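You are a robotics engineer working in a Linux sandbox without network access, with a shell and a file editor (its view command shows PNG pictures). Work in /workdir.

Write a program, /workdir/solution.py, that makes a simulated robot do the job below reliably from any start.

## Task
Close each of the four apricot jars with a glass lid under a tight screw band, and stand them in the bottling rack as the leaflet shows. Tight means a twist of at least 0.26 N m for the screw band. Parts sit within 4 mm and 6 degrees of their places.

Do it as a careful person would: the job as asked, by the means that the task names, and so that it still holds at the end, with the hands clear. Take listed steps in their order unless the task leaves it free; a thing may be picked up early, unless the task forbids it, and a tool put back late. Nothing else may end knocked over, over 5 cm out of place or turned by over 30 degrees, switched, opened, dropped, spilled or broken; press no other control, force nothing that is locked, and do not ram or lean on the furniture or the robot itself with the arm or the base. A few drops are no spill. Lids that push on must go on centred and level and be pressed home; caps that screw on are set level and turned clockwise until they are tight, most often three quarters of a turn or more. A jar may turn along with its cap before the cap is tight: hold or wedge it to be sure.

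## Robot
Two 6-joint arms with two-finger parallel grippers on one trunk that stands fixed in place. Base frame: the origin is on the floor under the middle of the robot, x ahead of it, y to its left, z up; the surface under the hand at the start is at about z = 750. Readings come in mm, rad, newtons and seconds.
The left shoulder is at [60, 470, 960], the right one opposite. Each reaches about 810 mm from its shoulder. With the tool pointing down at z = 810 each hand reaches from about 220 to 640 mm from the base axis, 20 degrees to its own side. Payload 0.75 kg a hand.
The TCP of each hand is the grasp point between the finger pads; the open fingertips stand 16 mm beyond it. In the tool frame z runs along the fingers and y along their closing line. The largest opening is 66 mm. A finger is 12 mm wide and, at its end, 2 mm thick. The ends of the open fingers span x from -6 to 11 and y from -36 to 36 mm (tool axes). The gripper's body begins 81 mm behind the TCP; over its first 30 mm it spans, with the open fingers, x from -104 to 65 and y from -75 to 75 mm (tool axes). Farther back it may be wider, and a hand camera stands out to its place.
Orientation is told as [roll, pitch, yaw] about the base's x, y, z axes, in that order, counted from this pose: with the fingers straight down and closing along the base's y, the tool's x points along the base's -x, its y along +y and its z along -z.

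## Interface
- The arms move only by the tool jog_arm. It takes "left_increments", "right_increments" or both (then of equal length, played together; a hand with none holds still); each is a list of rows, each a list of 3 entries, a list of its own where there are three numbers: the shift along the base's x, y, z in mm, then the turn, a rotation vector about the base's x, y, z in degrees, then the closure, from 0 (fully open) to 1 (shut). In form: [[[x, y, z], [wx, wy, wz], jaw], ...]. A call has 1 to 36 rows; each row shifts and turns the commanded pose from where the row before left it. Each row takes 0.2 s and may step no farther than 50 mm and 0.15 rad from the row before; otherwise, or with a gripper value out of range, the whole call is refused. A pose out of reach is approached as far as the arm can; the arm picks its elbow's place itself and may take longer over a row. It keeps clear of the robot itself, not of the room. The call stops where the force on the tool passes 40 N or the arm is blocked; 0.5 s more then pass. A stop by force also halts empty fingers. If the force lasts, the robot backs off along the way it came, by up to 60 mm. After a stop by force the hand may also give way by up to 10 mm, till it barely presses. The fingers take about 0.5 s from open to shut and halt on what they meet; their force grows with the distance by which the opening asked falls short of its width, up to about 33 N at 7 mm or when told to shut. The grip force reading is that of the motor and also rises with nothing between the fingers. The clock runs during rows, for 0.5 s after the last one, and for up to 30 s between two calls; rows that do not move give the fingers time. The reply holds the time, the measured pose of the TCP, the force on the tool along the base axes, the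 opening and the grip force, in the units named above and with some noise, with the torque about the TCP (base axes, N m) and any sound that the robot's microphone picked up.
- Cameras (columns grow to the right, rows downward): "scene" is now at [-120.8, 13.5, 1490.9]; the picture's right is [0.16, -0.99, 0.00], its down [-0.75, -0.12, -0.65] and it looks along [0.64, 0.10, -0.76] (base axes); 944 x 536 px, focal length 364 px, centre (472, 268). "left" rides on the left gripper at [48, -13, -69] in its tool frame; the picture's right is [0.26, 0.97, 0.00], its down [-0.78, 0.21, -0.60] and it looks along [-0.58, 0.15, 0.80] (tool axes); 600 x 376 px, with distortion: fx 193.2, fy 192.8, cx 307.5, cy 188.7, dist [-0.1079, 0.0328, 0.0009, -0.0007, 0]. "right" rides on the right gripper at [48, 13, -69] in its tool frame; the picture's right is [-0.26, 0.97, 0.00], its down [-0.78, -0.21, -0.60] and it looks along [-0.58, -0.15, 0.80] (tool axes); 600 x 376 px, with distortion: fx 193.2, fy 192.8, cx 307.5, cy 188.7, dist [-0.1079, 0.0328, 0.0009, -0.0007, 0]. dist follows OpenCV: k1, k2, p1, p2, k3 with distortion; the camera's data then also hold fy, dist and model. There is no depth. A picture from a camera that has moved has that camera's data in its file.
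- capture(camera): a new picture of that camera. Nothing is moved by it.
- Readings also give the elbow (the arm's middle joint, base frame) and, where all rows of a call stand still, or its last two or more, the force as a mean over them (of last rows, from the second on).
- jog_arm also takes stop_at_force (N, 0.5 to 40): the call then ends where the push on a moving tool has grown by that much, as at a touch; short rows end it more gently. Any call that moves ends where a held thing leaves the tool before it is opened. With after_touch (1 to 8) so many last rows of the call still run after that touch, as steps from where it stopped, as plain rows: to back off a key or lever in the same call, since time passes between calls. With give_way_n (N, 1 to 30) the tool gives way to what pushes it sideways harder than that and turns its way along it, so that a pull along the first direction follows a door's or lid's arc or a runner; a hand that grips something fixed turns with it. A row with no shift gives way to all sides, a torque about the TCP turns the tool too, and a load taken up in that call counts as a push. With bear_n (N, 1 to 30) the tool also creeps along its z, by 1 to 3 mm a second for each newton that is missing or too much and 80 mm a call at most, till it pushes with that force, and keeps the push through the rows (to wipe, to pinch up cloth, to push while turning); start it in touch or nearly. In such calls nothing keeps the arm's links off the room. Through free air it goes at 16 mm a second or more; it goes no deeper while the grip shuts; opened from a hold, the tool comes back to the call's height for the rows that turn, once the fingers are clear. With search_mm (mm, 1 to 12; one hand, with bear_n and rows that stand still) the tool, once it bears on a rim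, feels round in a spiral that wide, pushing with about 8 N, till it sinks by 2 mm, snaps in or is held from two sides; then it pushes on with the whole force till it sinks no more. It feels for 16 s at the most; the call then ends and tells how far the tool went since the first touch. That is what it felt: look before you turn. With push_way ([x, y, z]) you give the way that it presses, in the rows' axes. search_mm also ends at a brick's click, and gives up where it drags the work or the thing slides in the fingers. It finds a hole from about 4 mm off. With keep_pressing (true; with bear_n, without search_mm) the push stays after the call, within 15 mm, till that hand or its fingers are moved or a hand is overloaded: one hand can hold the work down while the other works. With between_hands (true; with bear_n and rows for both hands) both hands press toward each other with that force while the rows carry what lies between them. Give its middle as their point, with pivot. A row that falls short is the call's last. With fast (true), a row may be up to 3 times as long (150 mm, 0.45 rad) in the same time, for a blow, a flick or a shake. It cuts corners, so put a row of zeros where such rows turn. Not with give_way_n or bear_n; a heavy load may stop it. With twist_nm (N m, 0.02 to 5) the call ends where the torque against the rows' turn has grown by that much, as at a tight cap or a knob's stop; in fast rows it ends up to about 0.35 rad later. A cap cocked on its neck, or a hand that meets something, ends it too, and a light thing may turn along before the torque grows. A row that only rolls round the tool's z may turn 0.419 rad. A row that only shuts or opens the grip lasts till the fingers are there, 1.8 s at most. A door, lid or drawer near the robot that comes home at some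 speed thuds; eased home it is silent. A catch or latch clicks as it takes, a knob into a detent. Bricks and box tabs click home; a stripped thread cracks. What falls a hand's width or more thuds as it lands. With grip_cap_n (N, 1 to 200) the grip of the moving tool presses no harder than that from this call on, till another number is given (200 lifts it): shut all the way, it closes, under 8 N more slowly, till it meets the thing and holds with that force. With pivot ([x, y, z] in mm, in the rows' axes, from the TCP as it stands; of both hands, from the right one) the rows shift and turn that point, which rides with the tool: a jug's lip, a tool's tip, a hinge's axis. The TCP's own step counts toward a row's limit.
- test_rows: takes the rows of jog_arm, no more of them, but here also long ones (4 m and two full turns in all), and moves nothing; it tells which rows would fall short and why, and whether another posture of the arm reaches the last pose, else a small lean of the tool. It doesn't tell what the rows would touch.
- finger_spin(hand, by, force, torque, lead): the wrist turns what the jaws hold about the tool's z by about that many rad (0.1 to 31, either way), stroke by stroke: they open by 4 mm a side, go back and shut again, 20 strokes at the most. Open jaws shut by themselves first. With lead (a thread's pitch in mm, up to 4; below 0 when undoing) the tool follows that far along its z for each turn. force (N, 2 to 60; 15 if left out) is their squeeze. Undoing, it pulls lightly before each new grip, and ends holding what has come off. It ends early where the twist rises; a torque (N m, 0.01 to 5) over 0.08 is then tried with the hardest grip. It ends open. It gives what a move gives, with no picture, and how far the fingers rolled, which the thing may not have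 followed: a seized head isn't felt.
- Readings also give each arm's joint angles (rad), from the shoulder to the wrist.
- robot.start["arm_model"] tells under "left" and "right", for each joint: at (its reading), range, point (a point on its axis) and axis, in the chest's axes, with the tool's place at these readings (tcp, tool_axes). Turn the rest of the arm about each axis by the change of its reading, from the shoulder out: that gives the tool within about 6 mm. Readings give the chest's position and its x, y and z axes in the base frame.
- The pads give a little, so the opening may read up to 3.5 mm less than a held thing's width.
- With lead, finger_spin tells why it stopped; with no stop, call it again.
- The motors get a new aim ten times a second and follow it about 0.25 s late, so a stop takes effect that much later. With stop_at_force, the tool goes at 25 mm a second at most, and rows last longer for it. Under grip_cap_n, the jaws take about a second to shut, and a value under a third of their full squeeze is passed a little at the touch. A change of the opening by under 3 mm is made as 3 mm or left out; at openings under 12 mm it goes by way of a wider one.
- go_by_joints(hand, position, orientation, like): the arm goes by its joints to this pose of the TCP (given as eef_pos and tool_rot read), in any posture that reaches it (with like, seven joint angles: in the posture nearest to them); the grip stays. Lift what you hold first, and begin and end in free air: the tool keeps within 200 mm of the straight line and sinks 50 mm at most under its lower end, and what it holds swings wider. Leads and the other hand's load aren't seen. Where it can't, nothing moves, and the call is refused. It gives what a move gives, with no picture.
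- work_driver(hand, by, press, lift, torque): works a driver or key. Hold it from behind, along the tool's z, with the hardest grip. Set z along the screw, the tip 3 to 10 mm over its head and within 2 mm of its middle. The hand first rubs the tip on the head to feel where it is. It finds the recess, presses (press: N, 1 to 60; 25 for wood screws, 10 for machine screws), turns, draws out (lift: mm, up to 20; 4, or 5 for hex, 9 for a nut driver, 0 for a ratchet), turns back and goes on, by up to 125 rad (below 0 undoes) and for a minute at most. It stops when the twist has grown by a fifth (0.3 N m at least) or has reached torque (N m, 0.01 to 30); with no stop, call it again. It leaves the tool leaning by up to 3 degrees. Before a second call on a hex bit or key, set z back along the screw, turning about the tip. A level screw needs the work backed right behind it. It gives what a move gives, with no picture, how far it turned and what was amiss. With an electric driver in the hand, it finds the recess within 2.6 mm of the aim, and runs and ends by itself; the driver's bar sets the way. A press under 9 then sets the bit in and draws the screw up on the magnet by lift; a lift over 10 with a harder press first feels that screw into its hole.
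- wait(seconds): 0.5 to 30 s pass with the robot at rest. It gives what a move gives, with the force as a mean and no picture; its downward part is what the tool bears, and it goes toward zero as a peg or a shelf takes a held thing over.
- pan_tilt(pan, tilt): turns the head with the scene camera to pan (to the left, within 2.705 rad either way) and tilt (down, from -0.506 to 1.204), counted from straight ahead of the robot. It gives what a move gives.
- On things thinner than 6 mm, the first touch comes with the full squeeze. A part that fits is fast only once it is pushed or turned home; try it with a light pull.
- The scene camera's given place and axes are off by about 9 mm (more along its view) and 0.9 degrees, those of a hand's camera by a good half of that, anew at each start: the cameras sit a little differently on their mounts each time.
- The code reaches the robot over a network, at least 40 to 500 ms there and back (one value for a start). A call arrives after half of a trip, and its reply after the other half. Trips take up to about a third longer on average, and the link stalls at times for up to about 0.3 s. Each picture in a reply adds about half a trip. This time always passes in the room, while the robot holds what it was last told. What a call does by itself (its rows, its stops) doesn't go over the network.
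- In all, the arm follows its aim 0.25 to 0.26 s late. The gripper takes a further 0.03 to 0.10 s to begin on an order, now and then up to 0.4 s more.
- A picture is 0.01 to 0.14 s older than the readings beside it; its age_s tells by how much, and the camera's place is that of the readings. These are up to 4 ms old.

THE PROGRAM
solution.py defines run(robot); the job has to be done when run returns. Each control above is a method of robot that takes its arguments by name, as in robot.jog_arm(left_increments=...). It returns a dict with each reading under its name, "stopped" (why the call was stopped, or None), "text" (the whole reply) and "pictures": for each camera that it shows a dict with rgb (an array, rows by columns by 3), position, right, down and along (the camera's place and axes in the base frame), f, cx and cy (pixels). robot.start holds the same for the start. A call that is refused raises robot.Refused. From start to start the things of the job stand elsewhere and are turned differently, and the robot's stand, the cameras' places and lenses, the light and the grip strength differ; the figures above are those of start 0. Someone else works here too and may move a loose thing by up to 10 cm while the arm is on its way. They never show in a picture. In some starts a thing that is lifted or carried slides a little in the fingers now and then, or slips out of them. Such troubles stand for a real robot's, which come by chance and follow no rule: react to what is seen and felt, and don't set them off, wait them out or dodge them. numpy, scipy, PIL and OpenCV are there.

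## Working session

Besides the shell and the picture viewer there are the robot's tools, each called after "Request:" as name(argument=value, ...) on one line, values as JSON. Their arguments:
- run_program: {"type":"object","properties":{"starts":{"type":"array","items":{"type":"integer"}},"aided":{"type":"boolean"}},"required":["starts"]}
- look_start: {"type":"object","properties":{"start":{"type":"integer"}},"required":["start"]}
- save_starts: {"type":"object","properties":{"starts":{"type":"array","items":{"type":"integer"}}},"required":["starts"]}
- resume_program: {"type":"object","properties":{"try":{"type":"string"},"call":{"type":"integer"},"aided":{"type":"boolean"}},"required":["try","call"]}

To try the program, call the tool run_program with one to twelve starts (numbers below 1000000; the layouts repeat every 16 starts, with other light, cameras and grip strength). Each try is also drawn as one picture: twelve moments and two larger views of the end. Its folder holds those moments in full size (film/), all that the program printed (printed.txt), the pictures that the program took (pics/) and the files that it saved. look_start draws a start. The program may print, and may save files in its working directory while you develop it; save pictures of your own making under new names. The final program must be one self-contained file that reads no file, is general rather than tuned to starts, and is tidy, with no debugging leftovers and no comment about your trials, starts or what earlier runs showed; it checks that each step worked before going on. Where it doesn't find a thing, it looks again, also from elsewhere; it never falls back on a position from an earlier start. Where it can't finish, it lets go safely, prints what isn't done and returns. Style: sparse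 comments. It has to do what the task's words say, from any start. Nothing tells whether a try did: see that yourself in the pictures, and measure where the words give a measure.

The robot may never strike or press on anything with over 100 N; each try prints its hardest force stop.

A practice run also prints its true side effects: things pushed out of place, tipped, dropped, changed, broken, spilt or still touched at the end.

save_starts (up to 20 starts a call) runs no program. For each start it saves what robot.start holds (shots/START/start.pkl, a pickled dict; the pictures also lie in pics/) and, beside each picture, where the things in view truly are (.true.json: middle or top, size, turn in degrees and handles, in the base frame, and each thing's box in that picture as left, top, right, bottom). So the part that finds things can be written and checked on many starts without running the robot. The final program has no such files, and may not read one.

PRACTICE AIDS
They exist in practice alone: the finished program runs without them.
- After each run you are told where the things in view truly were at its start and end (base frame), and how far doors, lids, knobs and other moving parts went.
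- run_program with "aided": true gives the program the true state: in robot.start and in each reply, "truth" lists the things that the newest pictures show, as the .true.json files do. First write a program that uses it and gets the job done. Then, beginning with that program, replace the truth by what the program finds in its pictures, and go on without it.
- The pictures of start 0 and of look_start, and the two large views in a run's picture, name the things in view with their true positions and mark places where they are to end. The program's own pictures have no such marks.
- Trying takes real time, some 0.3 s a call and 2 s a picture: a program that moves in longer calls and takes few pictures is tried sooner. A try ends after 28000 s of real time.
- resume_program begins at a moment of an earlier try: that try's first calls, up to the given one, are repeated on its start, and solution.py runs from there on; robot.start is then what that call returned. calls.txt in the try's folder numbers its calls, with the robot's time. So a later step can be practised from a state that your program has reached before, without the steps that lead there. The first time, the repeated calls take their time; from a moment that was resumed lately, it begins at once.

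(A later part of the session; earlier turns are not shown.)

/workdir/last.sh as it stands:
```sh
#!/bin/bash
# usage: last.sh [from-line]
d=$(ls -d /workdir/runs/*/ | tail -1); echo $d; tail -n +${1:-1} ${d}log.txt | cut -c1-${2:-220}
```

```bash
cd /workdir; ./last.sh 1 220 | grep -v "  roll " | sed 's/^ *[0-9]* #[0-9]* //' | awk '/holder e/{printf "%s\n",$0; next}{printf "\n%s",$0}' | sed 's/  */ /g' | grep -v '^$'
```

```text
/workdir/runs/046_start48/
 closed in l miss [ 0.4 -0.2 -0.5] lag [-0.2 0.7 -0.8] lean 0
start e [-1 -5 -3 -2 2 -2] q6 161 [320.4 -0.2 848.5] F [1.4, -1.6, 2.9] T [0.15, 0.09, 0.03] []
free -60 e [ 1 -11 -5 2 2 -9] q6 101 [321.1 1.5 845.3] F [1.4, -3.1, 2.2] T [0.13, 0.12, 0.03] []
free -60 e [ 1 -11 -8 -2 4 -6] q6 41 [320.5 2.1 843.9] F [-0.7, 0.8, 1.4] T [-0.05, -0.01, 0.04] []
free 120 e [ 1 -12 -6 0 2 7] q6 161 [320.7 2.5 843.7] F [-4.1, 7.0, -0.1] T [-0.13, -0.08, -0.02] []
twist .5 e [ 1 -12 -5 0 -1 -8] q6 41 [320.7 2.7 843.6] F [0.4, -2.3, 1.6] T [0.11, 0.05, -0.01] []
back e [ 1 -14 -5 -2 0 7] q6 160 [320.4 2.3 843.2] F [-1.9, 2.8, 1.2] T [-0.01, -0.01, -0.05] []
twist .03 e [ 1 -14 -6 0 -3 -6] q6 40 [319.9 3.6 842.1] F [-2.0, 3.7, 0.5] T [-0.01, -0.03, 0.02] []
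after -60 e [ 1 -14 -6 4 -1 -2] q6 -20 [320.4 3.6 842. ] F [-1.0, 0.8, 0.9] T [0.12, 0.07, 0.01] []
after -50 e [ 1 -14 -8 2 0 -3] q6 -69 [320.2 3.4 841.6] F [-0.8, 0.5, 1.1] T [0.04, 0.01, 0.03] []
after 110 e [ 1 -16 -8 -2 0 8] q6 40 [319.8 3. 841.5] F [-1.6, 4.6, 0.2] T [-0.17, -0.04, 0.01] []
holder right
 closed in r miss [ 0.9 -0.4 0.6] lag [-0.1 0.9 -0.4] lean 77
 closed in l miss [0.3 1. 0.4] lag [ 0.2 -0. -1.6] lean 0
z57 e [-2 1 -9 0 6 2] q6 160 [320.3 1. 849.4] F [0.6, -2.1, 2.1] T [0.16, 0.08, -0.04] []
roll e [ 0 -6 -9 -1 0 -2] q6 141 [319.4 2.8 846.1] F [-3.2, 5.9, 0.4] T [-0.09, -0.07, 0.02] [] holder e [ 3 -5 -5 2 -3 0]
roll e [ 0 -6 -9 2 2 -14] q6 121 [320.4 2.8 845.8] F [-0.8, 2.4, 1.7] T [0.08, 0.06, 0.07] [] holder e [ 3 -4 -6 3 -3 0]
roll e [ 0 -8 -9 2 0 -9] q6 102 [320.3 2.9 845.6] F [-1.1, 4.0, 0.7] T [0.05, 0.08, 0.06] [] holder e [ 4 -5 -5 4 -2 -1]
roll e [ 0 -8 -9 2 4 -6] q6 82 [320.4 2.3 845.3] F [0.5, -1.8, 2.1] T [0.05, 0.09, 0.01] [] holder e [ 4 -5 -5 4 -2 -1]
roll e [ 0 -8 -9 0 4 -6] q6 63 [320.1 2.4 844.9] F [-2.0, 2.6, 0.4] T [-0.04, 0.02, 0.02] [] holder e [ 2 -6 -5 0 -2 0]
roll e [ 0 -8 -11 2 4 -11] q6 43 [320.3 2.4 844.6] F [0.5, -0.5, 1.6] T [-0.02, 0.05, 0.01] [] holder e [ 2 -6 -5 0 -2 1]
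roll e [ 2 -8 -9 2 2 -10] q6 23 [321.3 3.4 844.5] F [-0.6, 0.2, 1.0] T [0.13, 0.07, 0.01] [] holder e [ 2 -6 -5 1 -1 5]
roll e [ 2 -10 -11 2 4 -10] q6 4 [320.8 3.1 844.2] F [-1.7, 3.3, 0.4] T [-0.01, 0.0, 0.03] [] holder e [ 1 -6 -5 1 -2 5]
roll e [ 0 -10 -11 2 6 -5] q6 -16 [320.9 2.8 843.9] F [1.5, -3.6, 1.4] T [0.15, 0.05, 0.02] [] holder e [ 1 -7 -4 1 -2 5]
roll e [ 0 -10 -11 -1 7 -8] q6 -36 [320.5 2.3 843.7] F [1.9, -3.8, 2.0] T [0.14, 0.1, 0.02] [] holder e [ 2 -7 -4 3 -1 4]
roll e [ 0 -10 -11 0 6 -8] q6 -55 [320.4 2.8 843.6] F [-0.3, -0.1, 1.0] T [0.13, 0.08, 0.03] [] holder e [ 2 -8 -4 3 -1 4]
roll e [ 0 -10 -11 -1 2 -5] q6 -75 [320. 3.2 843.5] F [-1.0, 1.2, 1.3] T [0.15, 0.09, 0.02] [] holder e [ 2 -8 -4 2 -1 4]
roll e [ 0 -12 -11 2 6 -5] q6 -95 [320.6 2.8 843.4] F [1.7, -2.5, 2.6] T [0.16, 0.06, 0.04] [] holder e [ 0 -9 -4 -2 -1 5]
roll e [ 0 -12 -11 -1 2 -8] q6 -114 [320.1 3.3 843.3] F [0.1, 0.7, 1.5] T [0.12, 0.08, 0.02] [] holder e [ 0 -9 -4 -2 0 5]
roll e [ 2 -12 -11 0 0 -7] q6 -134 [320.9 3.9 843.2] F [-0.1, 0.7, 1.8] T [0.11, 0.06, 0.0] [] holder e [ 2 -10 -3 3 0 4]
 closed in l miss [ 0.5 0.5 -1.1] lag [-1. -0. -0.8] lean 0
z50 e [ 4 -8 3 -2 -3 0] q6 161 [320.5 0.5 840.9] F [0.3, 0.7, 1.5] T [0.11, 0.07, -0.04] []
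roll e [ 3 -8 -2 -2 -3 -7] q6 141 [318.9 0.9 839.3] F [0.0, -1.5, 1.3] T [0.07, -0.01, 0.01] [] holder e [ 1 -12 -3 1 -1 4]
roll e [ 1 -8 -2 0 -1 -5] q6 121 [318.6 0.7 839. ] F [-0.8, -1.4, 1.5] T [0.11, 0.09, 0.0] [] holder e [ 1 -12 -2 1 -1 4]
roll e [ 1 -10 -4 0 1 -8] q6 102 [318.5 0.6 838.6] F [0.1, 0.5, 1.5] T [-0.07, -0.01, 0.01] [] holder e [ 1 -12 -2 1 -1 4]
roll e [ 1 -10 -4 0 1 -4] q6 82 [318.4 0.7 838.3] F [0.2, -0.8, 0.4] T [0.11, 0.09, 0.01] [] holder e [ 1 -12 -2 -1 -1 4]
roll e [ 4 -10 -6 2 1 -17] q6 63 [320.5 2.2 837.8] F [2.4, -1.2, 0.9] T [-0.14, 0.2, 0.16] [] holder e [ 1 -12 -2 3 -1 7]
roll e [ 6 -10 -6 0 1 -9] q6 43 [320.6 2.3 837.6] F [1.1, 2.6, 2.0] T [-0.17, 0.09, 0.11] [] holder e [ 0 -13 -2 2 0 5]
roll e [ 6 -10 -6 0 -3 -5] q6 23 [320.3 3. 837.6] F [1.9, 0.8, 2.0] T [-0.12, 0.21, 0.01] [] holder e [ 0 -13 -2 3 -2 3]
roll e [ 3 -11 -6 2 1 -9] q6 4 [319.2 2.1 836.9] F [0.9, -1.6, 2.2] T [0.07, 0.08, 0.06] [] holder e [ -1 -14 -2 0 0 5]
roll e [ 3 -11 -9 2 2 -3] q6 -16 [319.1 2.6 836.1] F [0.7, -0.9, 1.0] T [0.14, 0.02, 0.01] [] holder e [ 0 -14 -2 2 0 4]
roll e [ 15 -11 -8 -2 9 -64] q6 -33 [325.2 3.9 836.3] F [7.2, -4.4, 2.5] T [0.26, 0.89, 0.85] [] holder e [-18 -13 -2 12 -4 43]
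roll e [ 4 -11 -2 -5 2 -19] q6 -52 [319.4 0.7 837.7] F [1.4, -3.1, 3.9] T [0.03, 0.35, 0.2] [] holder e [ -3 -16 -2 7 -4 10]
roll e [ 3 -11 -2 -2 -5 -3] q6 -72 [318.4 1.6 837.8] F [0.0, -0.6, 0.6] T [0.11, 0.0, 0.01] [] holder e [ 0 -16 -3 3 -6 3]
roll e [ 3 -11 -2 0 -6 -3] q6 -92 [318.4 2.1 837.7] F [-2.4, 4.6, 1.2] T [0.07, 0.02, 0.01] [] holder e [ 0 -15 -3 4 -6 3]
roll e [ 3 -11 -4 4 -1 -8] q6 -111 [319.3 1.6 837.2] F [0.7, -0.9, 0.9] T [0.0, 0.09, 0.05] [] holder e [ 0 -16 -3 4 -3 3]
roll e [ 6 -11 -9 2 6 -6] q6 -131 [320.8 3.1 835.2] F [3.8, 0.2, 4.5] T [-0.49, 0.24, 0.04] [] holder e [ -1 -16 -3 1 -3 5]
end
```

```bash
cd /workdir; ls; wc -l src/*.py; cat build.sh; cat res.sh; cat last.sh; cat ed.py
```

```text
base.py
build.sh
ed.py
fv.py
geo.py
kin.py
last.sh
lay.py
lib.py
mf.py
mont.py
mv.py
old
ortho.py
p5.py
p6.py
p7.py
p8.py
p9.py
pics
pnp.py
res.sh
rs.py
runs
shots
solution.py
src
start0
t.py
tab.py
tcal.py
tf.py
tfar.py
tj.py
tk.py
tp.py
tplan.py
tq.py
ts.py
tt.py
v.py
  246 src/arm.py
  103 src/calib.py
   85 src/dev.py
  490 src/job.py
  278 src/parts.py
  230 src/plan.py
  185 src/vision.py
 1617 total
#!/bin/bash
# usage: build.sh [final | dev [extra files]]
cd /workdir
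cat src/arm.py src/vision.py src/calib.py src/parts.py src/plan.py src/job.py > solution.py
if [ "$1" != final ]; then shift; cat src/dev.py "$@" >> solution.py; fi
python3 -c "import ast;ast.parse(open('solution.py').read())"
#!/bin/bash
# usage: res.sh RUN LINE [extra]  -> builds a dev solution that resumes from that checkpoint; prints the call number
cd /workdir
echo "STATE = $(sed -n ${2}p runs/$1/states.txt)" > /tmp/state.py
./build.sh dev /tmp/state.py $3
python3 -c "exec(open('/tmp/state.py').read()); print('call',STATE['n'])"
#!/bin/bash
# usage: last.sh [from-line]
d=$(ls -d /workdir/runs/*/ | tail -1); echo $d; tail -n +${1:-1} ${d}log.txt | cut -c1-${2:-220}
A,V,C,P,L,J,D=['/workdir/src/%s.py'%n for n in ('arm','vision','calib','parts','plan','job','dev')]
def sub(f,a,b,n=1):
    s=open(f).read(); assert s.count(a)>=1,(f,a); assert n==0 or s.count(a)==1,('many',a); open(f,'w').write(s.replace(a,b))
def between(f,a,b,new):
    "replaces from the start of a up to (not including) b; b=None: to the end"
    s=open(f).read(); assert s.count(a)==1,(f,a,s.count(a)); i=s.index(a); j=len(s) if b is None else s.index(b,i+1); open(f,'w').write(s[:i]+new+s[j:])
```

```bash
cd /workdir; cat src/arm.py
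```

```text
import itertools
import time

import cv2
import numpy as np
from scipy.spatial import cKDTree
from scipy.spatial.transform import Rotation

UP = np.array([0.0, 0.0, 1.0])
TOOL_DOWN = np.diag([-1.0, 1.0, -1.0])
JOINTS = [0, 1, 3, 4, 5, 6]
FINGER_OUTLINE = np.array([(9, 4, 18), (9, -1, 18), (-8, -1, 18), (-8, 4, 18), (20, 20, -25), (-22, -1, -35)], float)


def turn(vector):
    return cv2.Rodrigues(np.asarray(vector, float))[0]


def turn_of(matrix):
    return Rotation.from_matrix(matrix).as_rotvec()


def unit(v):
    return v / (np.linalg.norm(v, axis=-1, keepdims=True) + 1e-12)


def cross(a, b):
    return a[..., [1, 2, 0]] * b[..., [2, 0, 1]] - a[..., [2, 0, 1]] * b[..., [1, 2, 0]]


class Chain:
    """Kinematics of one arm."""

    def __init__(self, model, chest):
        self.at = np.array(model["at"])[JOINTS]
        self.low, self.high = np.array(model["range"])[JOINTS].T
        self.points = np.array(model["point"])[JOINTS] + chest
        self.axes = unit(np.array(model["axis"])[JOINTS])
        self.tcp = np.array(model["tcp"]) + chest
        self.tool = Rotation.from_matrix(np.array(model["tool_axes"]).T).as_matrix()
        self.shoulder = self.points[1]

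    def frames(self, q):
        R, t = np.eye(3), np.zeros(3)
        points, axes = np.empty((6, 3)), np.empty((6, 3))
        for i, point in enumerate(self.points):
            points[i], axes[i] = R @ point + t, R @ self.axes[i]
            R = R @ turn(self.axes[i] * (q[i] - self.at[i]))
            t = points[i] - R @ point
        return R @ self.tcp + t, R @ self.tool, points, axes

    def pose(self, q):
        return self.frames(q)[:2]

    def solve(self, p, R, q):
        for _ in range(40):
            p1, R1, points, axes = self.frames(q)
            miss = np.r_[p - p1, 200 * turn_of(R @ R1.T)]
            if np.abs(miss).max() < 0.02:
                break
            J = np.vstack([cross(axes, p1 - points).T, 200 * axes.T])
            step = np.linalg.solve(J.T @ J + 4 * np.eye(6), J.T @ miss)
            q = np.clip(q + step * min(1, 0.3 / np.abs(step).max()), self.low + 0.01, self.high - 0.01)
        return q, np.abs(miss).max() < 0.5

    def weight(self, q, load=0.0):
        """Rough gravity torque on each joint, N m, with a load in kg."""
        p, R, points, axes = self.frames(q)
        moment = np.zeros((6, 3))
        for last, mass, middle in ((1, 0.8, (points[1] + points[2]) / 2), (2, 1.0, (points[2] + points[4]) / 2),
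                                   (4, 0.9, (points[4] + p) / 2 - 20 * R[:, 2]), (4, load, p)):
            moment[:last + 1] += mass * cross(middle - points[:last + 1], -UP)
        return 0.00981 * (moment * axes).sum(1)


class Arm:
    """One arm, steered by the true pose of its tool against the friction of its joints."""

    def __init__(self, robot, side):
        self.robot, self.side = robot, side
        self.sign = 1 if side == "left" else -1
        self.chain = Chain(robot.start["arm_model"][side], np.array(robot.start["chest position"]))
        self.trim = np.zeros(12)
        self.white = np.array([5, 0.04, 0.12])
        self.partner = self.held = None
        self.jaw, self.lag = 0.0, np.zeros(3)
        self.read(robot.start)
        self.aim = self.q + self.lead(self.q, 0)
        view = View(robot.start["pictures"][side])
        self.mount = (view.p - self.p) @ self.R, self.R.T @ view.R

    def read(self, reply):
        self.reply = reply
        p = np.array(reply[self.side + "_eef_pos"], float)
        R = Rotation.from_euler("xyz", reply[self.side + "_tool_rot"]).as_matrix() @ TOOL_DOWN
        self.q = self.chain.solve(p, R, np.array(reply[self.side + "_joint angles"])[JOINTS])[0]
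        self.width = reply[self.side + "_grip_width"]
        self.p, self.R = self.pose(self.q)

    def pose(self, q):
        return self.chain.pose(q + self.trim[:6] / LEVER)

    def camera(self, q):
        """The true pose of the hand's camera at these joint readings, and its twist for each trim."""
        p, R, points, axes = self.chain.frames(q + self.trim[:6] / LEVER)
        place, axes_in_tool = twisted(*self.mount, self.trim[6:])
        eye = p + R @ place
        joints = np.vstack([cross(axes, eye - points).T / LEVER, axes.T])
        return eye, R @ axes_in_tool, np.hstack([joints, np.kron(np.eye(2), R)])

    def view_of(self, picture):
        view = View(picture)
        R = view.R @ self.mount[1].T
        view.arm, view.q = self, self.chain.solve(view.p - R @ self.mount[0], R, self.q)[0]
        view.balance(self.white)
        self.locate(view)
        return view

    def locate(self, view):
        """Gives a view its camera's true pose and masks the fingers in it."""
        view.p, view.R, _ = self.camera(view.q)
        view.clear[:] = 1
        p, R = self.pose(view.q)
        for side in (-1, 1):
            corners = view.pixels((FINGER_OUTLINE + [0, self.width / 2, 0]) * [1, side, 1] @ R.T + p)
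            rays = corners[[0, 2]] + 900 * unit(corners[4:] - corners[[0, 2]])
            cv2.fillConvexPoly(view.clear, cv2.convexHull(np.int32(np.vstack([corners[:4], rays]))), 0)

    def look(self):
        time.sleep(0.25)
        view = self.view_of(self.robot.capture(camera=self.side)["pictures"][self.side])
        self.q = view.q
        self.p, self.R = self.pose(self.q)
        return view

    def solve(self, p, R, seed):
        offset = self.trim[:6] / LEVER
        q, found = self.chain.solve(p, R, seed + offset)
        return q - offset, found and q[2] > 0.25

    def posture(self, p, R):
        """Joint readings for a pose with the forearm rolled as little as may be, or None."""
        away, ahead = p - self.chain.shoulder, R[:, 2] - R[:, 0]
        heading = np.arctan2(away[1], away[0])
        spin = (np.arctan2(ahead[1], ahead[0]) - heading + np.pi) % (2 * np.pi) - np.pi
        for bend in (1.0, -0.7):
            q, found = self.solve(p, R, np.array([-self.sign * heading, 0.5, 1.2, 0, bend, self.sign * 0.92 * spin]))
            if found and abs(q[3]) < 1.4:
                return q
        return None

    def lead(self, q, way):
        """How far the aim has to lead each joint, against gravity and friction, to move it one way (+1, -1 or 0)."""
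        weight = self.chain.weight(q, self.held.kind.mass if self.held else 0)
        friction = np.array([1.8, 10.5 + 1.15 * abs(weight[1]), 6.2, 1, 2.2, 1.2])
        return (way * friction - weight * [0, 3.0, 1.7, 0, 5.5, 0]) / 1000

    def facing(self, p, tilt=0.0, spin=0.0):
        """Tool axes at p: fingers leaning away from the shoulder by tilt, turned about the vertical by spin."""
        away = np.asarray(p)[:2] - self.chain.shoulder[:2]
        heading = np.arctan2(away[1], away[0]) + np.radians(spin)
        return turn(UP * heading) @ turn([0, -np.radians(tilt), 0]) @ TOOL_DOWN

    def order(self, control, **arguments):
        """Runs one of the robot's controls. Gives whether it ran to its end."""
        reply = control(**arguments)
        for arm in (self, self.partner):
            arm.read(reply)
        if reply["stopped"]:
            self.aim = self.q
        return not reply["stopped"]

    def jog(self, rows, **options):
        return self.order(self.robot.jog_arm, **{self.side + "_increments": rows}, **options)

    def follow(self, path, rest=0, **options):
        """Plays joint waypoints, taking up each joint's dead band where it turns round."""
        q = self.q
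        while path:
            rows, (p, R) = [], self.chain.pose(self.aim)
            while path and len(rows) < 27:
                goal = path.pop(0)
                moving = np.abs(goal - q) > 0.0005
                self.aim = np.where(moving, goal + self.lead(goal, np.sign(goal - q)), self.aim)
                p1, R1 = self.chain.pose(self.aim)
                shift, spin = p1 - p, turn_of(R1 @ R.T)
                n = int(max(np.linalg.norm(shift) / 49, np.linalg.norm(spin) / 0.147)) + 1
                rows += [[(shift / n).tolist(), np.degrees(spin / n).tolist(), self.jaw]] * n
                q, p, R = np.where(moving, goal, q), p1, R1
            if not self.jog(rows + [[[0, 0, 0], [0, 0, 0], self.jaw]] * (0 if path else rest), **options):
                return False
        return True

    def swing(self, goal, splits=2):
        """Goes straight through joint space."""
        if not self.follow([self.q + 0.02 * (goal - self.q)]):
            return False
        before, self.aim, self.lag = self.aim, goal + self.lead(goal, np.sign(goal - self.q)), np.zeros(3)
        p, R = self.chain.pose(self.aim)
        angles = Rotation.from_matrix(R @ TOOL_DOWN).as_euler("xyz")
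        try:
            return self.order(self.robot.go_by_joints, hand=self.side, position=p.tolist(), orientation=angles.tolist(),
                              like=np.insert(goal, 2, 0).tolist())
        except self.robot.Refused:
            self.aim = before
            return splits > 0 and self.swing((self.q + goal) / 2, splits - 1) and self.swing(goal, splits - 1)

    def roll(self, degrees, rest=0, **options):
        """Turns a downward tool about its own axis, anticlockwise as seen from above."""
        step = np.radians(degrees) * self.sign * np.eye(6)[5]
        count = int(abs(degrees) / 8) + 1
        return self.follow([self.q + step * (i + 1) / count for i in range(count)], rest, **options)

    def line(self, p, R, step=30.0):
        """Joint waypoints of a straight move that slows toward its end."""
        shift, spin = p - self.p, turn_of(R @ self.R.T)
        n = int(max(np.linalg.norm(shift) / step, np.linalg.norm(spin) / 0.12)) + 1
        parts = list(np.arange(1, n) / n) + ([1 - 0.35 / n, 1 - 0.08 / n] if n > 1 else []) + [1]
        q, path = self.q, []
        for s in parts:
            q, found = self.solve(self.p + s * shift, turn(s * spin) @ self.R, q)
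            if not found:
                return None
            path.append(q)
        return path

    def move(self, p, R=None, step=30.0, rest=0, **options):
        path = self.line(np.asarray(p, float), self.R if R is None else R, step)
        return bool(path) and self.follow(path, rest, **options)

    def point(self, tip):
        return self.p + self.R @ tip

    def close_in(self, target, R, way, stages, tip=(0, 0, 0)):
        """Brings a point of the tool toward a target in stages, each of which makes up for the last one's miss."""
        for back in stages:
            if not self.move(target + back * way + self.lag - R @ tip, R, 14, rest=2):
                return False
            miss = target + back * way - self.point(tip)
            self.lag = np.clip(self.lag + 0.8 * miss, -5, 5)
        return True

    def grip(self, opening, **options):
        self.jaw = float(np.clip(1 - opening / 66, 0, 1))
        self.jog([[[0, 0, 0], [0, 0, 0], self.jaw]] * 2, **options)
        return self.width
```

```bash
cd /workdir; cat src/job.py
```

```text
class Trouble(Exception):
    """A step did not work out."""


def require(condition, trouble):
    if not condition:
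        raise Trouble(trouble)


STOPPED = "the arm was stopped"
STAGES = [OPEN, LIDDED, BANDED, CLOSED]
TIGHT = 0.4


class Job:
    def __init__(self, robot):
        self.robot = robot
        self.arms = left, right = Arm(robot, "left"), Arm(robot, "right")
        left.partner, right.partner = right, left
        self.room = self.eye = self.jar = self.askew = None
        self.racked = set()
        self.strength = 10.5

    def travel(self, arm, p, R):
        for _ in range(4):
            plan = plan_travel(self.room, arm, p, R)
            require(plan, "no clear way for the %s arm" % arm.side)
            rise, route, fall = plan
            top = arm.p + rise * UP
            require(not rise or arm.move(top, rest=1), STOPPED)
            if arm.p[2] > top[2] - 8:
                break
        else:
            raise Trouble("the %s arm could not rise" % arm.side)
        for goal in route:
            require(arm.swing(goal), STOPPED)
        require(not fall or arm.move(p, R), STOPPED)

    def park(self, arm):
        p = arm.chain.shoulder + [250, 120 * arm.sign, 40]
        if np.linalg.norm(arm.p - p) < 40:
            return
        if self.room:
            self.travel(arm, p, arm.facing(p))
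        else:
            require(arm.swing(arm.posture(p, arm.facing(p))), STOPPED)

    def scene_view(self):
        time.sleep(0.25)
        view = View(self.robot.capture(camera="scene")["pictures"]["scene"])
        if self.eye:
            view.p, view.R = self.eye
            view.balance(board_colour(view, self.room.board))
        return view

    def find_fixtures(self):
        for pan, tilt in ((0, 0.85), (0.25, 0.75), (-0.25, 0.75), (0, 0.95)):
            self.robot.pan_tilt(pan=pan, tilt=tilt)
            view = self.scene_view()
            board, board_share = find_board(view)
            rack, rack_share = find_rack(view, board)
            if min(board_share, rack_share) > 0.45:
                self.room, self.eye = Room(board, rack), (view.p, view.R)
                self.room.span = table_span(view, board)
                return
        raise Trouble("the board and the rack were not found")

    def calibration_views(self, arm):
        """Pictures of the board and the rack from varied postures of one arm."""
        board, rack, side = self.room.board, self.room.rack.p, arm.sign
        corner, far, near = (board.p + board.R @ [x, y * side, 0] for x, y in ((-110, 300), (100, 300), (-150, 60)))
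        views = []
        for target, tilt, spin, z in ((corner, 0, 0, 925), (far, 20, 0, 915), (corner, 15, -70, 930), (rack, 25, -70, 930),
                                      (near, 0, -130, 925), (rack, 0, 0, 1010), (rack, 30, 0, 915), (rack, 25, 70, 930),
                                      (near, 0, 135, 920), (rack, 48, 20, 915), (rack, 65, 0, 915)):
            R = arm.facing(target, tilt, spin * side)
            ray, eye = R @ [-0.28, 0.07 * side, 0.96], R @ arm.mount[0]
            p = target - eye + ray * max((z - target[2] + eye[2]) / ray[2], -330) * [1, 1, 0]
            p[2] = z
            inward = unit((arm.chain.shoulder - p) * [1, 1, 0])
            p = next((p + s * inward for s in range(0, 400, 20) if arm.posture(p + s * inward, R) is not None), None)
            if p is not None and self.room.clearance(arm, p, R) > 20 and plan_travel(self.room, arm, p, R):
                self.travel(arm, p, R)
                views.append(arm.look())
        self.park(arm)
        return views

    def prepare(self):
        self.room = self.eye = None
        for arm in self.arms:
            self.park(arm)
        self.find_fixtures()
        self.survey()
        fixtures = [self.room.board, self.room.rack]
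        views = [view for arm in self.arms for view in self.calibration_views(arm)]
        require(np.median(calibrate(self.arms, views, fixtures)) > 0.4, "the arms could not be calibrated")
        for arm in self.arms:
            arm.read(arm.reply)
        view = self.scene_view()
        sight(view, fixtures, 12, 1, (12, 8, 6, 4, 3, 2.5), 10)
        self.eye = view.p, view.R

    def in_rack(self):
        return [Part(CLOSED, self.room.cup(i)) for i in self.racked]

    def check_rack(self, view):
        """Follows the rack if someone has moved it."""
        mask, rack = view.clear.copy(), self.room.rack
        for jar in self.in_rack():
            jar.hide(view)
        share = settle(view, Fixture(rack_shape, rack.p, rack.R), 2, 1, (3, 2.5))
        if share < 0.35:
            view.clear = mask.copy()
            found, better = find_rack(view, self.room.board)
            if better > share + 0.1 and np.linalg.norm(found.p - rack.p) > 6:
                self.room.rack = found
        view.clear = mask

    def survey(self):
        """Finds everything anew, with both arms out of the way."""
        for arm in self.arms:
            self.park(arm)
        room, view = self.room, self.scene_view()
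        grid = plan_grid([room.board.p[0] - 40, room.board.p[1]], 320, 640, 4, BOARD)
        keep_to_table(view, room.board, room.span)
        room.cloth = find_cloth(view, grid)
        self.check_rack(view)
        room.parts = self.in_rack()
        for jar in room.parts:
            jar.hide(view)
        if self.jar:
            here = best_fit(view, [self.jar], 6)
            if here.score < 0.6 or np.linalg.norm(here.p - self.jar.p) > 10:
                found = find_parts(view, self.jar.kind, room.board, grid, 1, 0.6) if self.jar.kind.cover else []
                self.jar, self.askew = found[0] if found else None, None
        if self.jar:
            room.parts.append(self.jar)
            self.jar.hide(view)
        stage = STAGES.index(self.jar.kind) if self.jar else -1
        missing = {kind: 4 - len(self.racked) - (stage >= used) for kind, used in ((OPEN, 0), (BAND, 2), (LID, 1))}
        for least_score in (1.0, 0.6):
            for kind in missing:
                found = find_parts(view, kind, room.board, grid, missing[kind], least_score)
                missing[kind] -= len(found)
                room.parts += found

    def search(self, kind):
        """Goes over the table with the hands' cameras. Gives each part of a kind that is new."""
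        room = self.room
        for arm in self.arms:
            for x, y, spin in ((330, 100, 0), (500, 150, 0), (450, 400, -50), (400, 450, 30), (260, 200, -70)):
                p = np.array([x, y * arm.sign, 950.0])
                R = arm.facing(p, 10, spin * arm.sign)
                if not plan_travel(room, arm, p, R):
                    continue
                self.travel(arm, p, R)
                view = arm.look()
                keep_to_table(view, room.board, room.span)
                for part in room.parts:
                    part.hide(view)
                for part in find_parts(view, kind, room.board, plan_grid(p, 260, 260, 4, BOARD), 2, 0.9):
                    if part.p[0] < room.board.p[0] + 260:
                        yield part
            self.park(arm)

    def choose(self, kind, place, spare):
        """The next part of a kind to fetch; where the head sees none, the hands look for one."""
        part = most_urgent(self.room, self.arms, kind, place, spare)
        for found in () if part else self.search(kind):
            self.room.parts.append(found)
            if plan_grasp(self.room, self.arms, found, place, spare):
                return found
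        require(part, "no %s was found within reach" % kind.name)
        return part

    def inspect(self, arm, part):
        """Looks at a resting part with a hand's camera and corrects its pose. Gives how far it was off, in mm."""
        view = arm.look()
        if arm.held:
            self.measure_hold(arm, view).hide(view)
        found = best_fit(view, [part], 7)
        if found.score < 1.2:
            grid = plan_grid(part.p, 111, 111, 3, self.room.level_at(part.p))
            mask = view.clear.copy()
            for neighbour in self.room.parts:
                if neighbour is not part and neighbour.kind.tone == part.kind.tone:
                    neighbour.hide(view)
            found = max([found] + find_parts(view, part.kind, self.room.board, grid, 1, 0.6), key=lambda guess: guess.score)
            view.clear = mask
        found = best_fit(view, [found], 2)
        require(found.score > 0.7, "the %s is not where it was" % part.kind.name)
        change = np.linalg.norm(found.p - part.p) + 30 * np.linalg.norm(found.axis - part.axis)
        part.p, part.axis, part.score = found.p, found.axis, found.score
        return change

    def check_hold(self, arm):
        require(arm.width > arm.held.kind.widths[0], "the %s slipped out" % arm.held.kind.name)

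    def measure_hold(self, arm, view):
        """Finds how the held part sits in the fingers, where it may slide and pivot. Gives it in the base frame."""
        self.check_hold(arm)
        part = arm.held.carried_to(arm.p, arm.R)
        pads = min((arm.point([0, 0, 8]) - part.p) @ part.axis, part.kind.top - 3)

        def fit(guess, slide, degrees, blur, doubt):
            about_pads = np.kron(np.eye(2), arm.R.T) @ carried(pads * guess.axis)
            play = np.array([slide, 0.5, slide, 0.3, np.radians(degrees) * LEVER, 0.3])
            found = guess.fitted(view, about_pads.T @ np.diag(play ** -2) @ about_pads, blur)
            found.score -= doubt
            return found

        guesses = [fit(part, 0.25, 0.1, 2, 0), fit(part, 3, 0.1, 6, 0.06)]
        guesses += [fit(part.pivoted(pads, arm.R[:, 1], angle), 2, 6, 4, 0.12) for angle in np.radians(np.arange(-30, 31, 10))]
        found = max(guesses, key=lambda guess: guess.score)
        if found.score > 0.7:
            arm.held, part = in_frame(found, arm.p, arm.R), found
        return part

    def approach(self, part, place, spare):
        """Brings a hand just over a part, looking twice. Gives the grasp."""
        kind = part.kind
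        for _ in range(4):
            grasp = plan_grasp(self.room, self.arms, part, place, spare)
            require(grasp, "the %s is out of reach" % kind.name)
            arm, planned = grasp.arm, Part(kind, part.p, part.axis)
            self.park(arm.partner)
            if abs(arm.width - kind.opening) > 2:
                arm.grip(kind.opening)
            self.travel(arm, grasp.p + (grasp.depth + 42) * grasp.way, grasp.R)
            if self.inspect(arm, part) > 9:
                continue
            swivel = turn(cross(planned.axis, part.axis))
            offset, R = swivel @ (grasp.p - planned.p), swivel @ grasp.R
            require(arm.close_in(part.p + offset, R, grasp.way, [grasp.depth + 14]), STOPPED)
            if self.inspect(arm, part) < 5:
                grasp.p, grasp.R = part.p + offset, R
                return grasp
            arm.move(arm.p + 30 * grasp.way)
        raise Trouble("the %s keeps moving" % kind.name)

    def pick(self, part, place, spare=()):
        """Takes a part so that it can be stood at a place. Gives the arm that holds it."""
        kind, grasp = part.kind, self.approach(part, place, spare)
        arm = grasp.arm
        require(arm.close_in(grasp.p, grasp.R, grasp.way, np.linspace(grasp.depth + 4, 0, 3 + (grasp.depth > 30))), STOPPED)
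        require(np.linalg.norm(arm.p - grasp.p) < 6, "the fingers did not get round the %s" % kind.name)
        for _ in range(3):
            if arm.grip(0) < kind.widths[1] or kind is not LID:
                break
            arm.grip(kind.opening)
            arm.move(arm.p + 2.5 * part.axis, rest=2)
        require(kind.widths[0] < arm.width < kind.widths[1], "the fingers missed the %s" % kind.name)
        arm.held = in_frame(part, arm.p, arm.R)
        arm.held.p[1] = 0
        self.room.parts.remove(part)
        self.lift(arm, part)
        self.measure_hold(arm, arm.look())
        return arm

    def lift(self, arm, part):
        """The shoulder can't raise a jar at full stretch, so that is drawn nearer on its way up."""
        start, shift = arm.p, 0
        needed = 48 * (abs(arm.chain.weight(arm.q)[1]) - self.strength) * (part.kind in STAGES)
        inward = unit((arm.chain.shoulder - part.p) * [1, 1, 0])
        for share, angle in [(s, a) for s in (0.4, 0.6, 0.8, 1) for a in np.radians([55, -55, 40, -40, 20, -20, 0])]:
            way = turn(UP * angle) @ inward * share * needed / np.cos(angle)
            if needed > 0 and self.room.thing_gap(part.p - 30 * UP + np.outer([0.5, 0.75, 1], way), 29, ()).min() > 8:
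                shift = way
        require(arm.move(start + shift + 35 * UP, step=12 if needed > 0 else 20, rest=1), STOPPED)
        if arm.p[2] < start[2] + 12:
            self.strength -= 0.4
            raise Trouble("the %s could not be lifted" % part.kind.name)

    def carry(self, arm, place, spare=()):
        """Brings the held part near a place, to where the hand's camera sees past it onto that place."""
        kind = arm.held.kind
        placing = plan_placing(self.room, arm, arm.held, place, spare)
        require(placing, "the %s can't be set down there" % kind.name)
        views = [(placing.p + height * UP, placing.R) for height in (56, 46)]
        if kind in (LID, BAND):
            lean = np.arccos(-placing.R[2, 2])
            axes = [placing.R @ turn([0, -max(np.radians(tilt) - lean, 0), 0]) for tilt in (20, 30, 10, 40)]
            views = [(place - R @ [38, 0, 68], R) for R in axes]
        for p, R in views:
            if plan_travel(self.room, arm, p, R):
                return self.travel(arm, p, R)
        raise Trouble("no clear way for the %s" % kind.name)

    def lower(self, arm, place, stages):
        """Brings the held part upright and in line at these heights over a place. Gives how far it is off at the last."""
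        R = axes_along(arm.R @ arm.held.axis).T @ arm.R
        require(arm.close_in(place, R, UP, stages, arm.held.p), STOPPED)
        self.check_hold(arm)
        return arm.point(arm.held.p) - place - stages[-1] * UP

    def let_go(self, arm):
        part = arm.held
        depth = part.kind.top + (part.p - [0, 0, 16]) @ part.axis if part else 40
        arm.grip(min(66, part.kind.opening + 6) if part else 66)
        arm.held = None
        way = ways_out(arm.R[None])[0]
        any(arm.move(arm.p + (depth + clear) * way, step=20) for clear in (32, 10))

    def fetch_jar(self):
        room = self.room
        station = choose_station(room, self.arms, self.jar or Part(OPEN, UP))
        require(station is not None, "there is no free place to work")
        jar = self.jar or self.choose(OPEN, station, [])
        arm = self.pick(jar, station)
        self.carry(arm, station)
        self.measure_hold(arm, arm.look())
        self.lower(arm, station, (20, 6, -2))
        self.let_go(arm)
        self.jar = Part(jar.kind, station)
        room.parts.append(self.jar)
        self.inspect(arm, self.jar)

    def put_on(self, kind, result):
        """Sets a lid or a band on the jar."""
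        jar = self.jar
        arm = self.pick(self.choose(kind, jar.p + 46 * UP, [jar]), jar.p + 46 * UP, [jar])
        for _ in range(3):
            self.carry(arm, jar.p + 46 * UP, [jar])
            if self.inspect(arm, jar) < 15:
                break
        self.lower(arm, jar.p + 46 * UP, (36, 20, 10, -1) if kind is LID else (38, 24, 14, -1))
        self.let_go(arm)
        jar.kind = result
        self.find_cover(arm)

    def find_cover(self, arm):
        view, cover = arm.look(), self.jar.cover()
        return max((cover.fitted(view, freedom(5, 3, 6), blur) for blur in (3, 8)), key=lambda guess: guess.score)

    def centre_on_cover(self, arm):
        cover = self.find_cover(arm)
        require(cover.score > 0.45 and np.linalg.norm(cover.p - self.jar.cover().p) < 15, "the jar is not where it was")
        self.jar.p = np.r_[cover.p[:2], self.jar.p[2]]

    def hold_jar(self):
        """Takes the jar from the side. Gives that hand's pose."""
        jar = self.jar
        hold = plan_screwing(self.room, self.arms, jar.p, [jar])
        holder, offset = hold.arm, hold.p - jar.p
        holder.grip(66)
        self.travel(holder, hold.p + 60 * hold.way + 10 * UP, hold.R)
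        self.centre_on_cover(holder)
        require(holder.close_in(jar.p + offset, hold.R, hold.way, (44, 24, 8, 0)), STOPPED)
        require(holder.grip(0) > 52, "the fingers missed the jar")
        return hold

    def twist(self, arm):
        """The torque with which a downward tool turns clockwise."""
        return -arm.reply[arm.side + "_wrist_torque"][2]

    def stroke(self, arm):
        """Turns the gripped band clockwise by up to a third of a turn. Gives whether it is tight."""
        end = arm.q[5] - arm.sign * np.radians(120)
        while np.degrees(arm.q[5] - end) * arm.sign > 10:
            if arm.roll(np.degrees(end - arm.q[5]) * arm.sign, twist_nm=0.5):
                break
            for degrees in (2, 4, 6):
                arm.roll(-degrees, rest=3)
                if self.twist(arm) > TIGHT:
                    return True
        return False

    def screw(self, arm):
        """Turns the band till it is tight. Gives how far it went, in degrees."""
        start, turned = arm.q[5], 0
        while turned < 900:
            require(arm.grip(0) > 52, "the fingers missed the band")
            arm.move(arm.p - (2 if turned else 3) * UP)
            tight = self.stroke(arm)
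            turned += np.degrees(start - arm.q[5]) * arm.sign
            arm.roll(0.1)
            arm.grip(66)
            if tight:
                return turned
            arm.roll(np.degrees(start - arm.q[5]) * arm.sign)
        raise Trouble("the band does not get tight")

    def tighten(self):
        jar, hold = self.jar, self.hold_jar()
        holder, turner = hold.arm, hold.arm.partner
        toward = (jar.p - turner.chain.shoulder)[:2]
        clear = np.degrees(np.arctan2(*-hold.way[1::-1]) - np.arctan2(*toward[::-1]))
        R = turner.facing(jar.p, 0, np.clip((clear + 180) % 360 - 180, -100, 100) + 60)
        turner.grip(66)
        self.travel(turner, jar.p + 100 * UP, R)
        self.centre_on_cover(turner)
        require(turner.close_in(jar.p + 57 * UP, R, UP, (22, 10, 0)), STOPPED)
        self.screw(turner)
        turner.move(turner.p + 48 * UP, step=20)
        jar.kind = CLOSED
        self.find_cover(turner)
        holder.grip(66)
        holder.move(holder.p + 55 * hold.way, step=20)
        self.park(turner)

    def rack_jar(self):
        room, jar = self.room, self.jar
        cup = min(set(range(4)) - self.racked)
        arm = self.pick(jar, room.cup(cup))
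        self.carry(arm, room.cup(cup))
        view = arm.look()
        self.measure_hold(arm, view).hide(view)
        for other in self.in_rack():
            other.hide(view)
        settle(view, room.rack, 3, 1, (8, 6, 4, 3, 2.5))
        self.lower(arm, room.cup(cup), (48, 40, 34))
        require(self.lower(arm, room.cup(cup), [16])[2] < 7, "the jar did not go into its cup")
        self.lower(arm, room.cup(cup), [-1])
        self.let_go(arm)
        jar.p = room.cup(cup)
        room.parts.append(jar)
        self.find_cover(arm)
        self.racked.add(cup)
        self.jar = None

    def step(self):
        self.survey()
        jar = self.jar
        if jar and jar.kind is CLOSED:
            self.rack_jar()
        elif not jar or jar.tilt > 5 or not plan_screwing(self.room, self.arms, jar.p, [jar]):
            self.fetch_jar()
        elif jar.kind is OPEN:
            self.put_on(LID, LIDDED)
        elif jar.kind is LIDDED:
            self.put_on(BAND, BANDED)
        else:
            self.tighten()

    def put_down(self, arm):
        """Stands the held part on a free place, or failing that lowers it where it is."""
        part = arm.held.carried_to(arm.p, arm.R)
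        if part.p[2] - part.kind.half > self.room.level_at(part.p) + 8:
            try:
                arm.move(arm.p + 25 * UP, step=12)
                place = choose_rest(self.room, arm, arm.held)
                require(place is not None, "there is no free place")
                self.carry(arm, place)
                self.lower(arm, place, (20, 6, -2))
            except Trouble:
                arm.move([*arm.p[:2], BOARD + 16], stop_at_force=12)
        if self.jar and arm.held.kind is self.jar.kind:
            self.jar = Part(self.jar.kind, arm.point(arm.held.p))
            self.jar.p[2] = self.room.level_at(self.jar.p) + self.jar.kind.half

    def hands_off(self):
        """Lets go of everything safely and clears the table."""
        self.arms[0].order(self.robot.wait, seconds=0.5)
        for arm in sorted(self.arms, key=lambda arm: -arm.p[2]):
            if arm.held and arm.width > arm.held.kind.widths[0]:
                self.put_down(arm)
            if arm.held or arm.p[2] < 900:
                self.let_go(arm)
        for arm in self.arms:
            for _ in range(3):
                try:
                    self.park(arm)
                    break
                except Trouble:
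                    inward = unit((arm.chain.shoulder - arm.p) * [1, 1, 0])
                    any(arm.move(arm.p + 40 * UP + back * inward) for back in (10, 40))

    def work(self):
        ready, troubles, in_a_row = False, [], 0
        while len(self.racked) < 4 and len(troubles) < 16 and in_a_row < 5:
            try:
                if not ready:
                    self.prepare()
                    ready = True
                self.room.whim = 0.25 * in_a_row
                self.step()
                in_a_row = 0
            except (Trouble, self.robot.Refused) as trouble:
                troubles.append(trouble)
                in_a_row += 1
                self.hands_off()
        self.hands_off()
        if len(self.racked) < 4:
            print("Not done: %d of the 4 jars are not closed and in the rack, because %s." % (4 - len(self.racked), troubles[-1]))


def run(robot):
    Job(robot).work()
```

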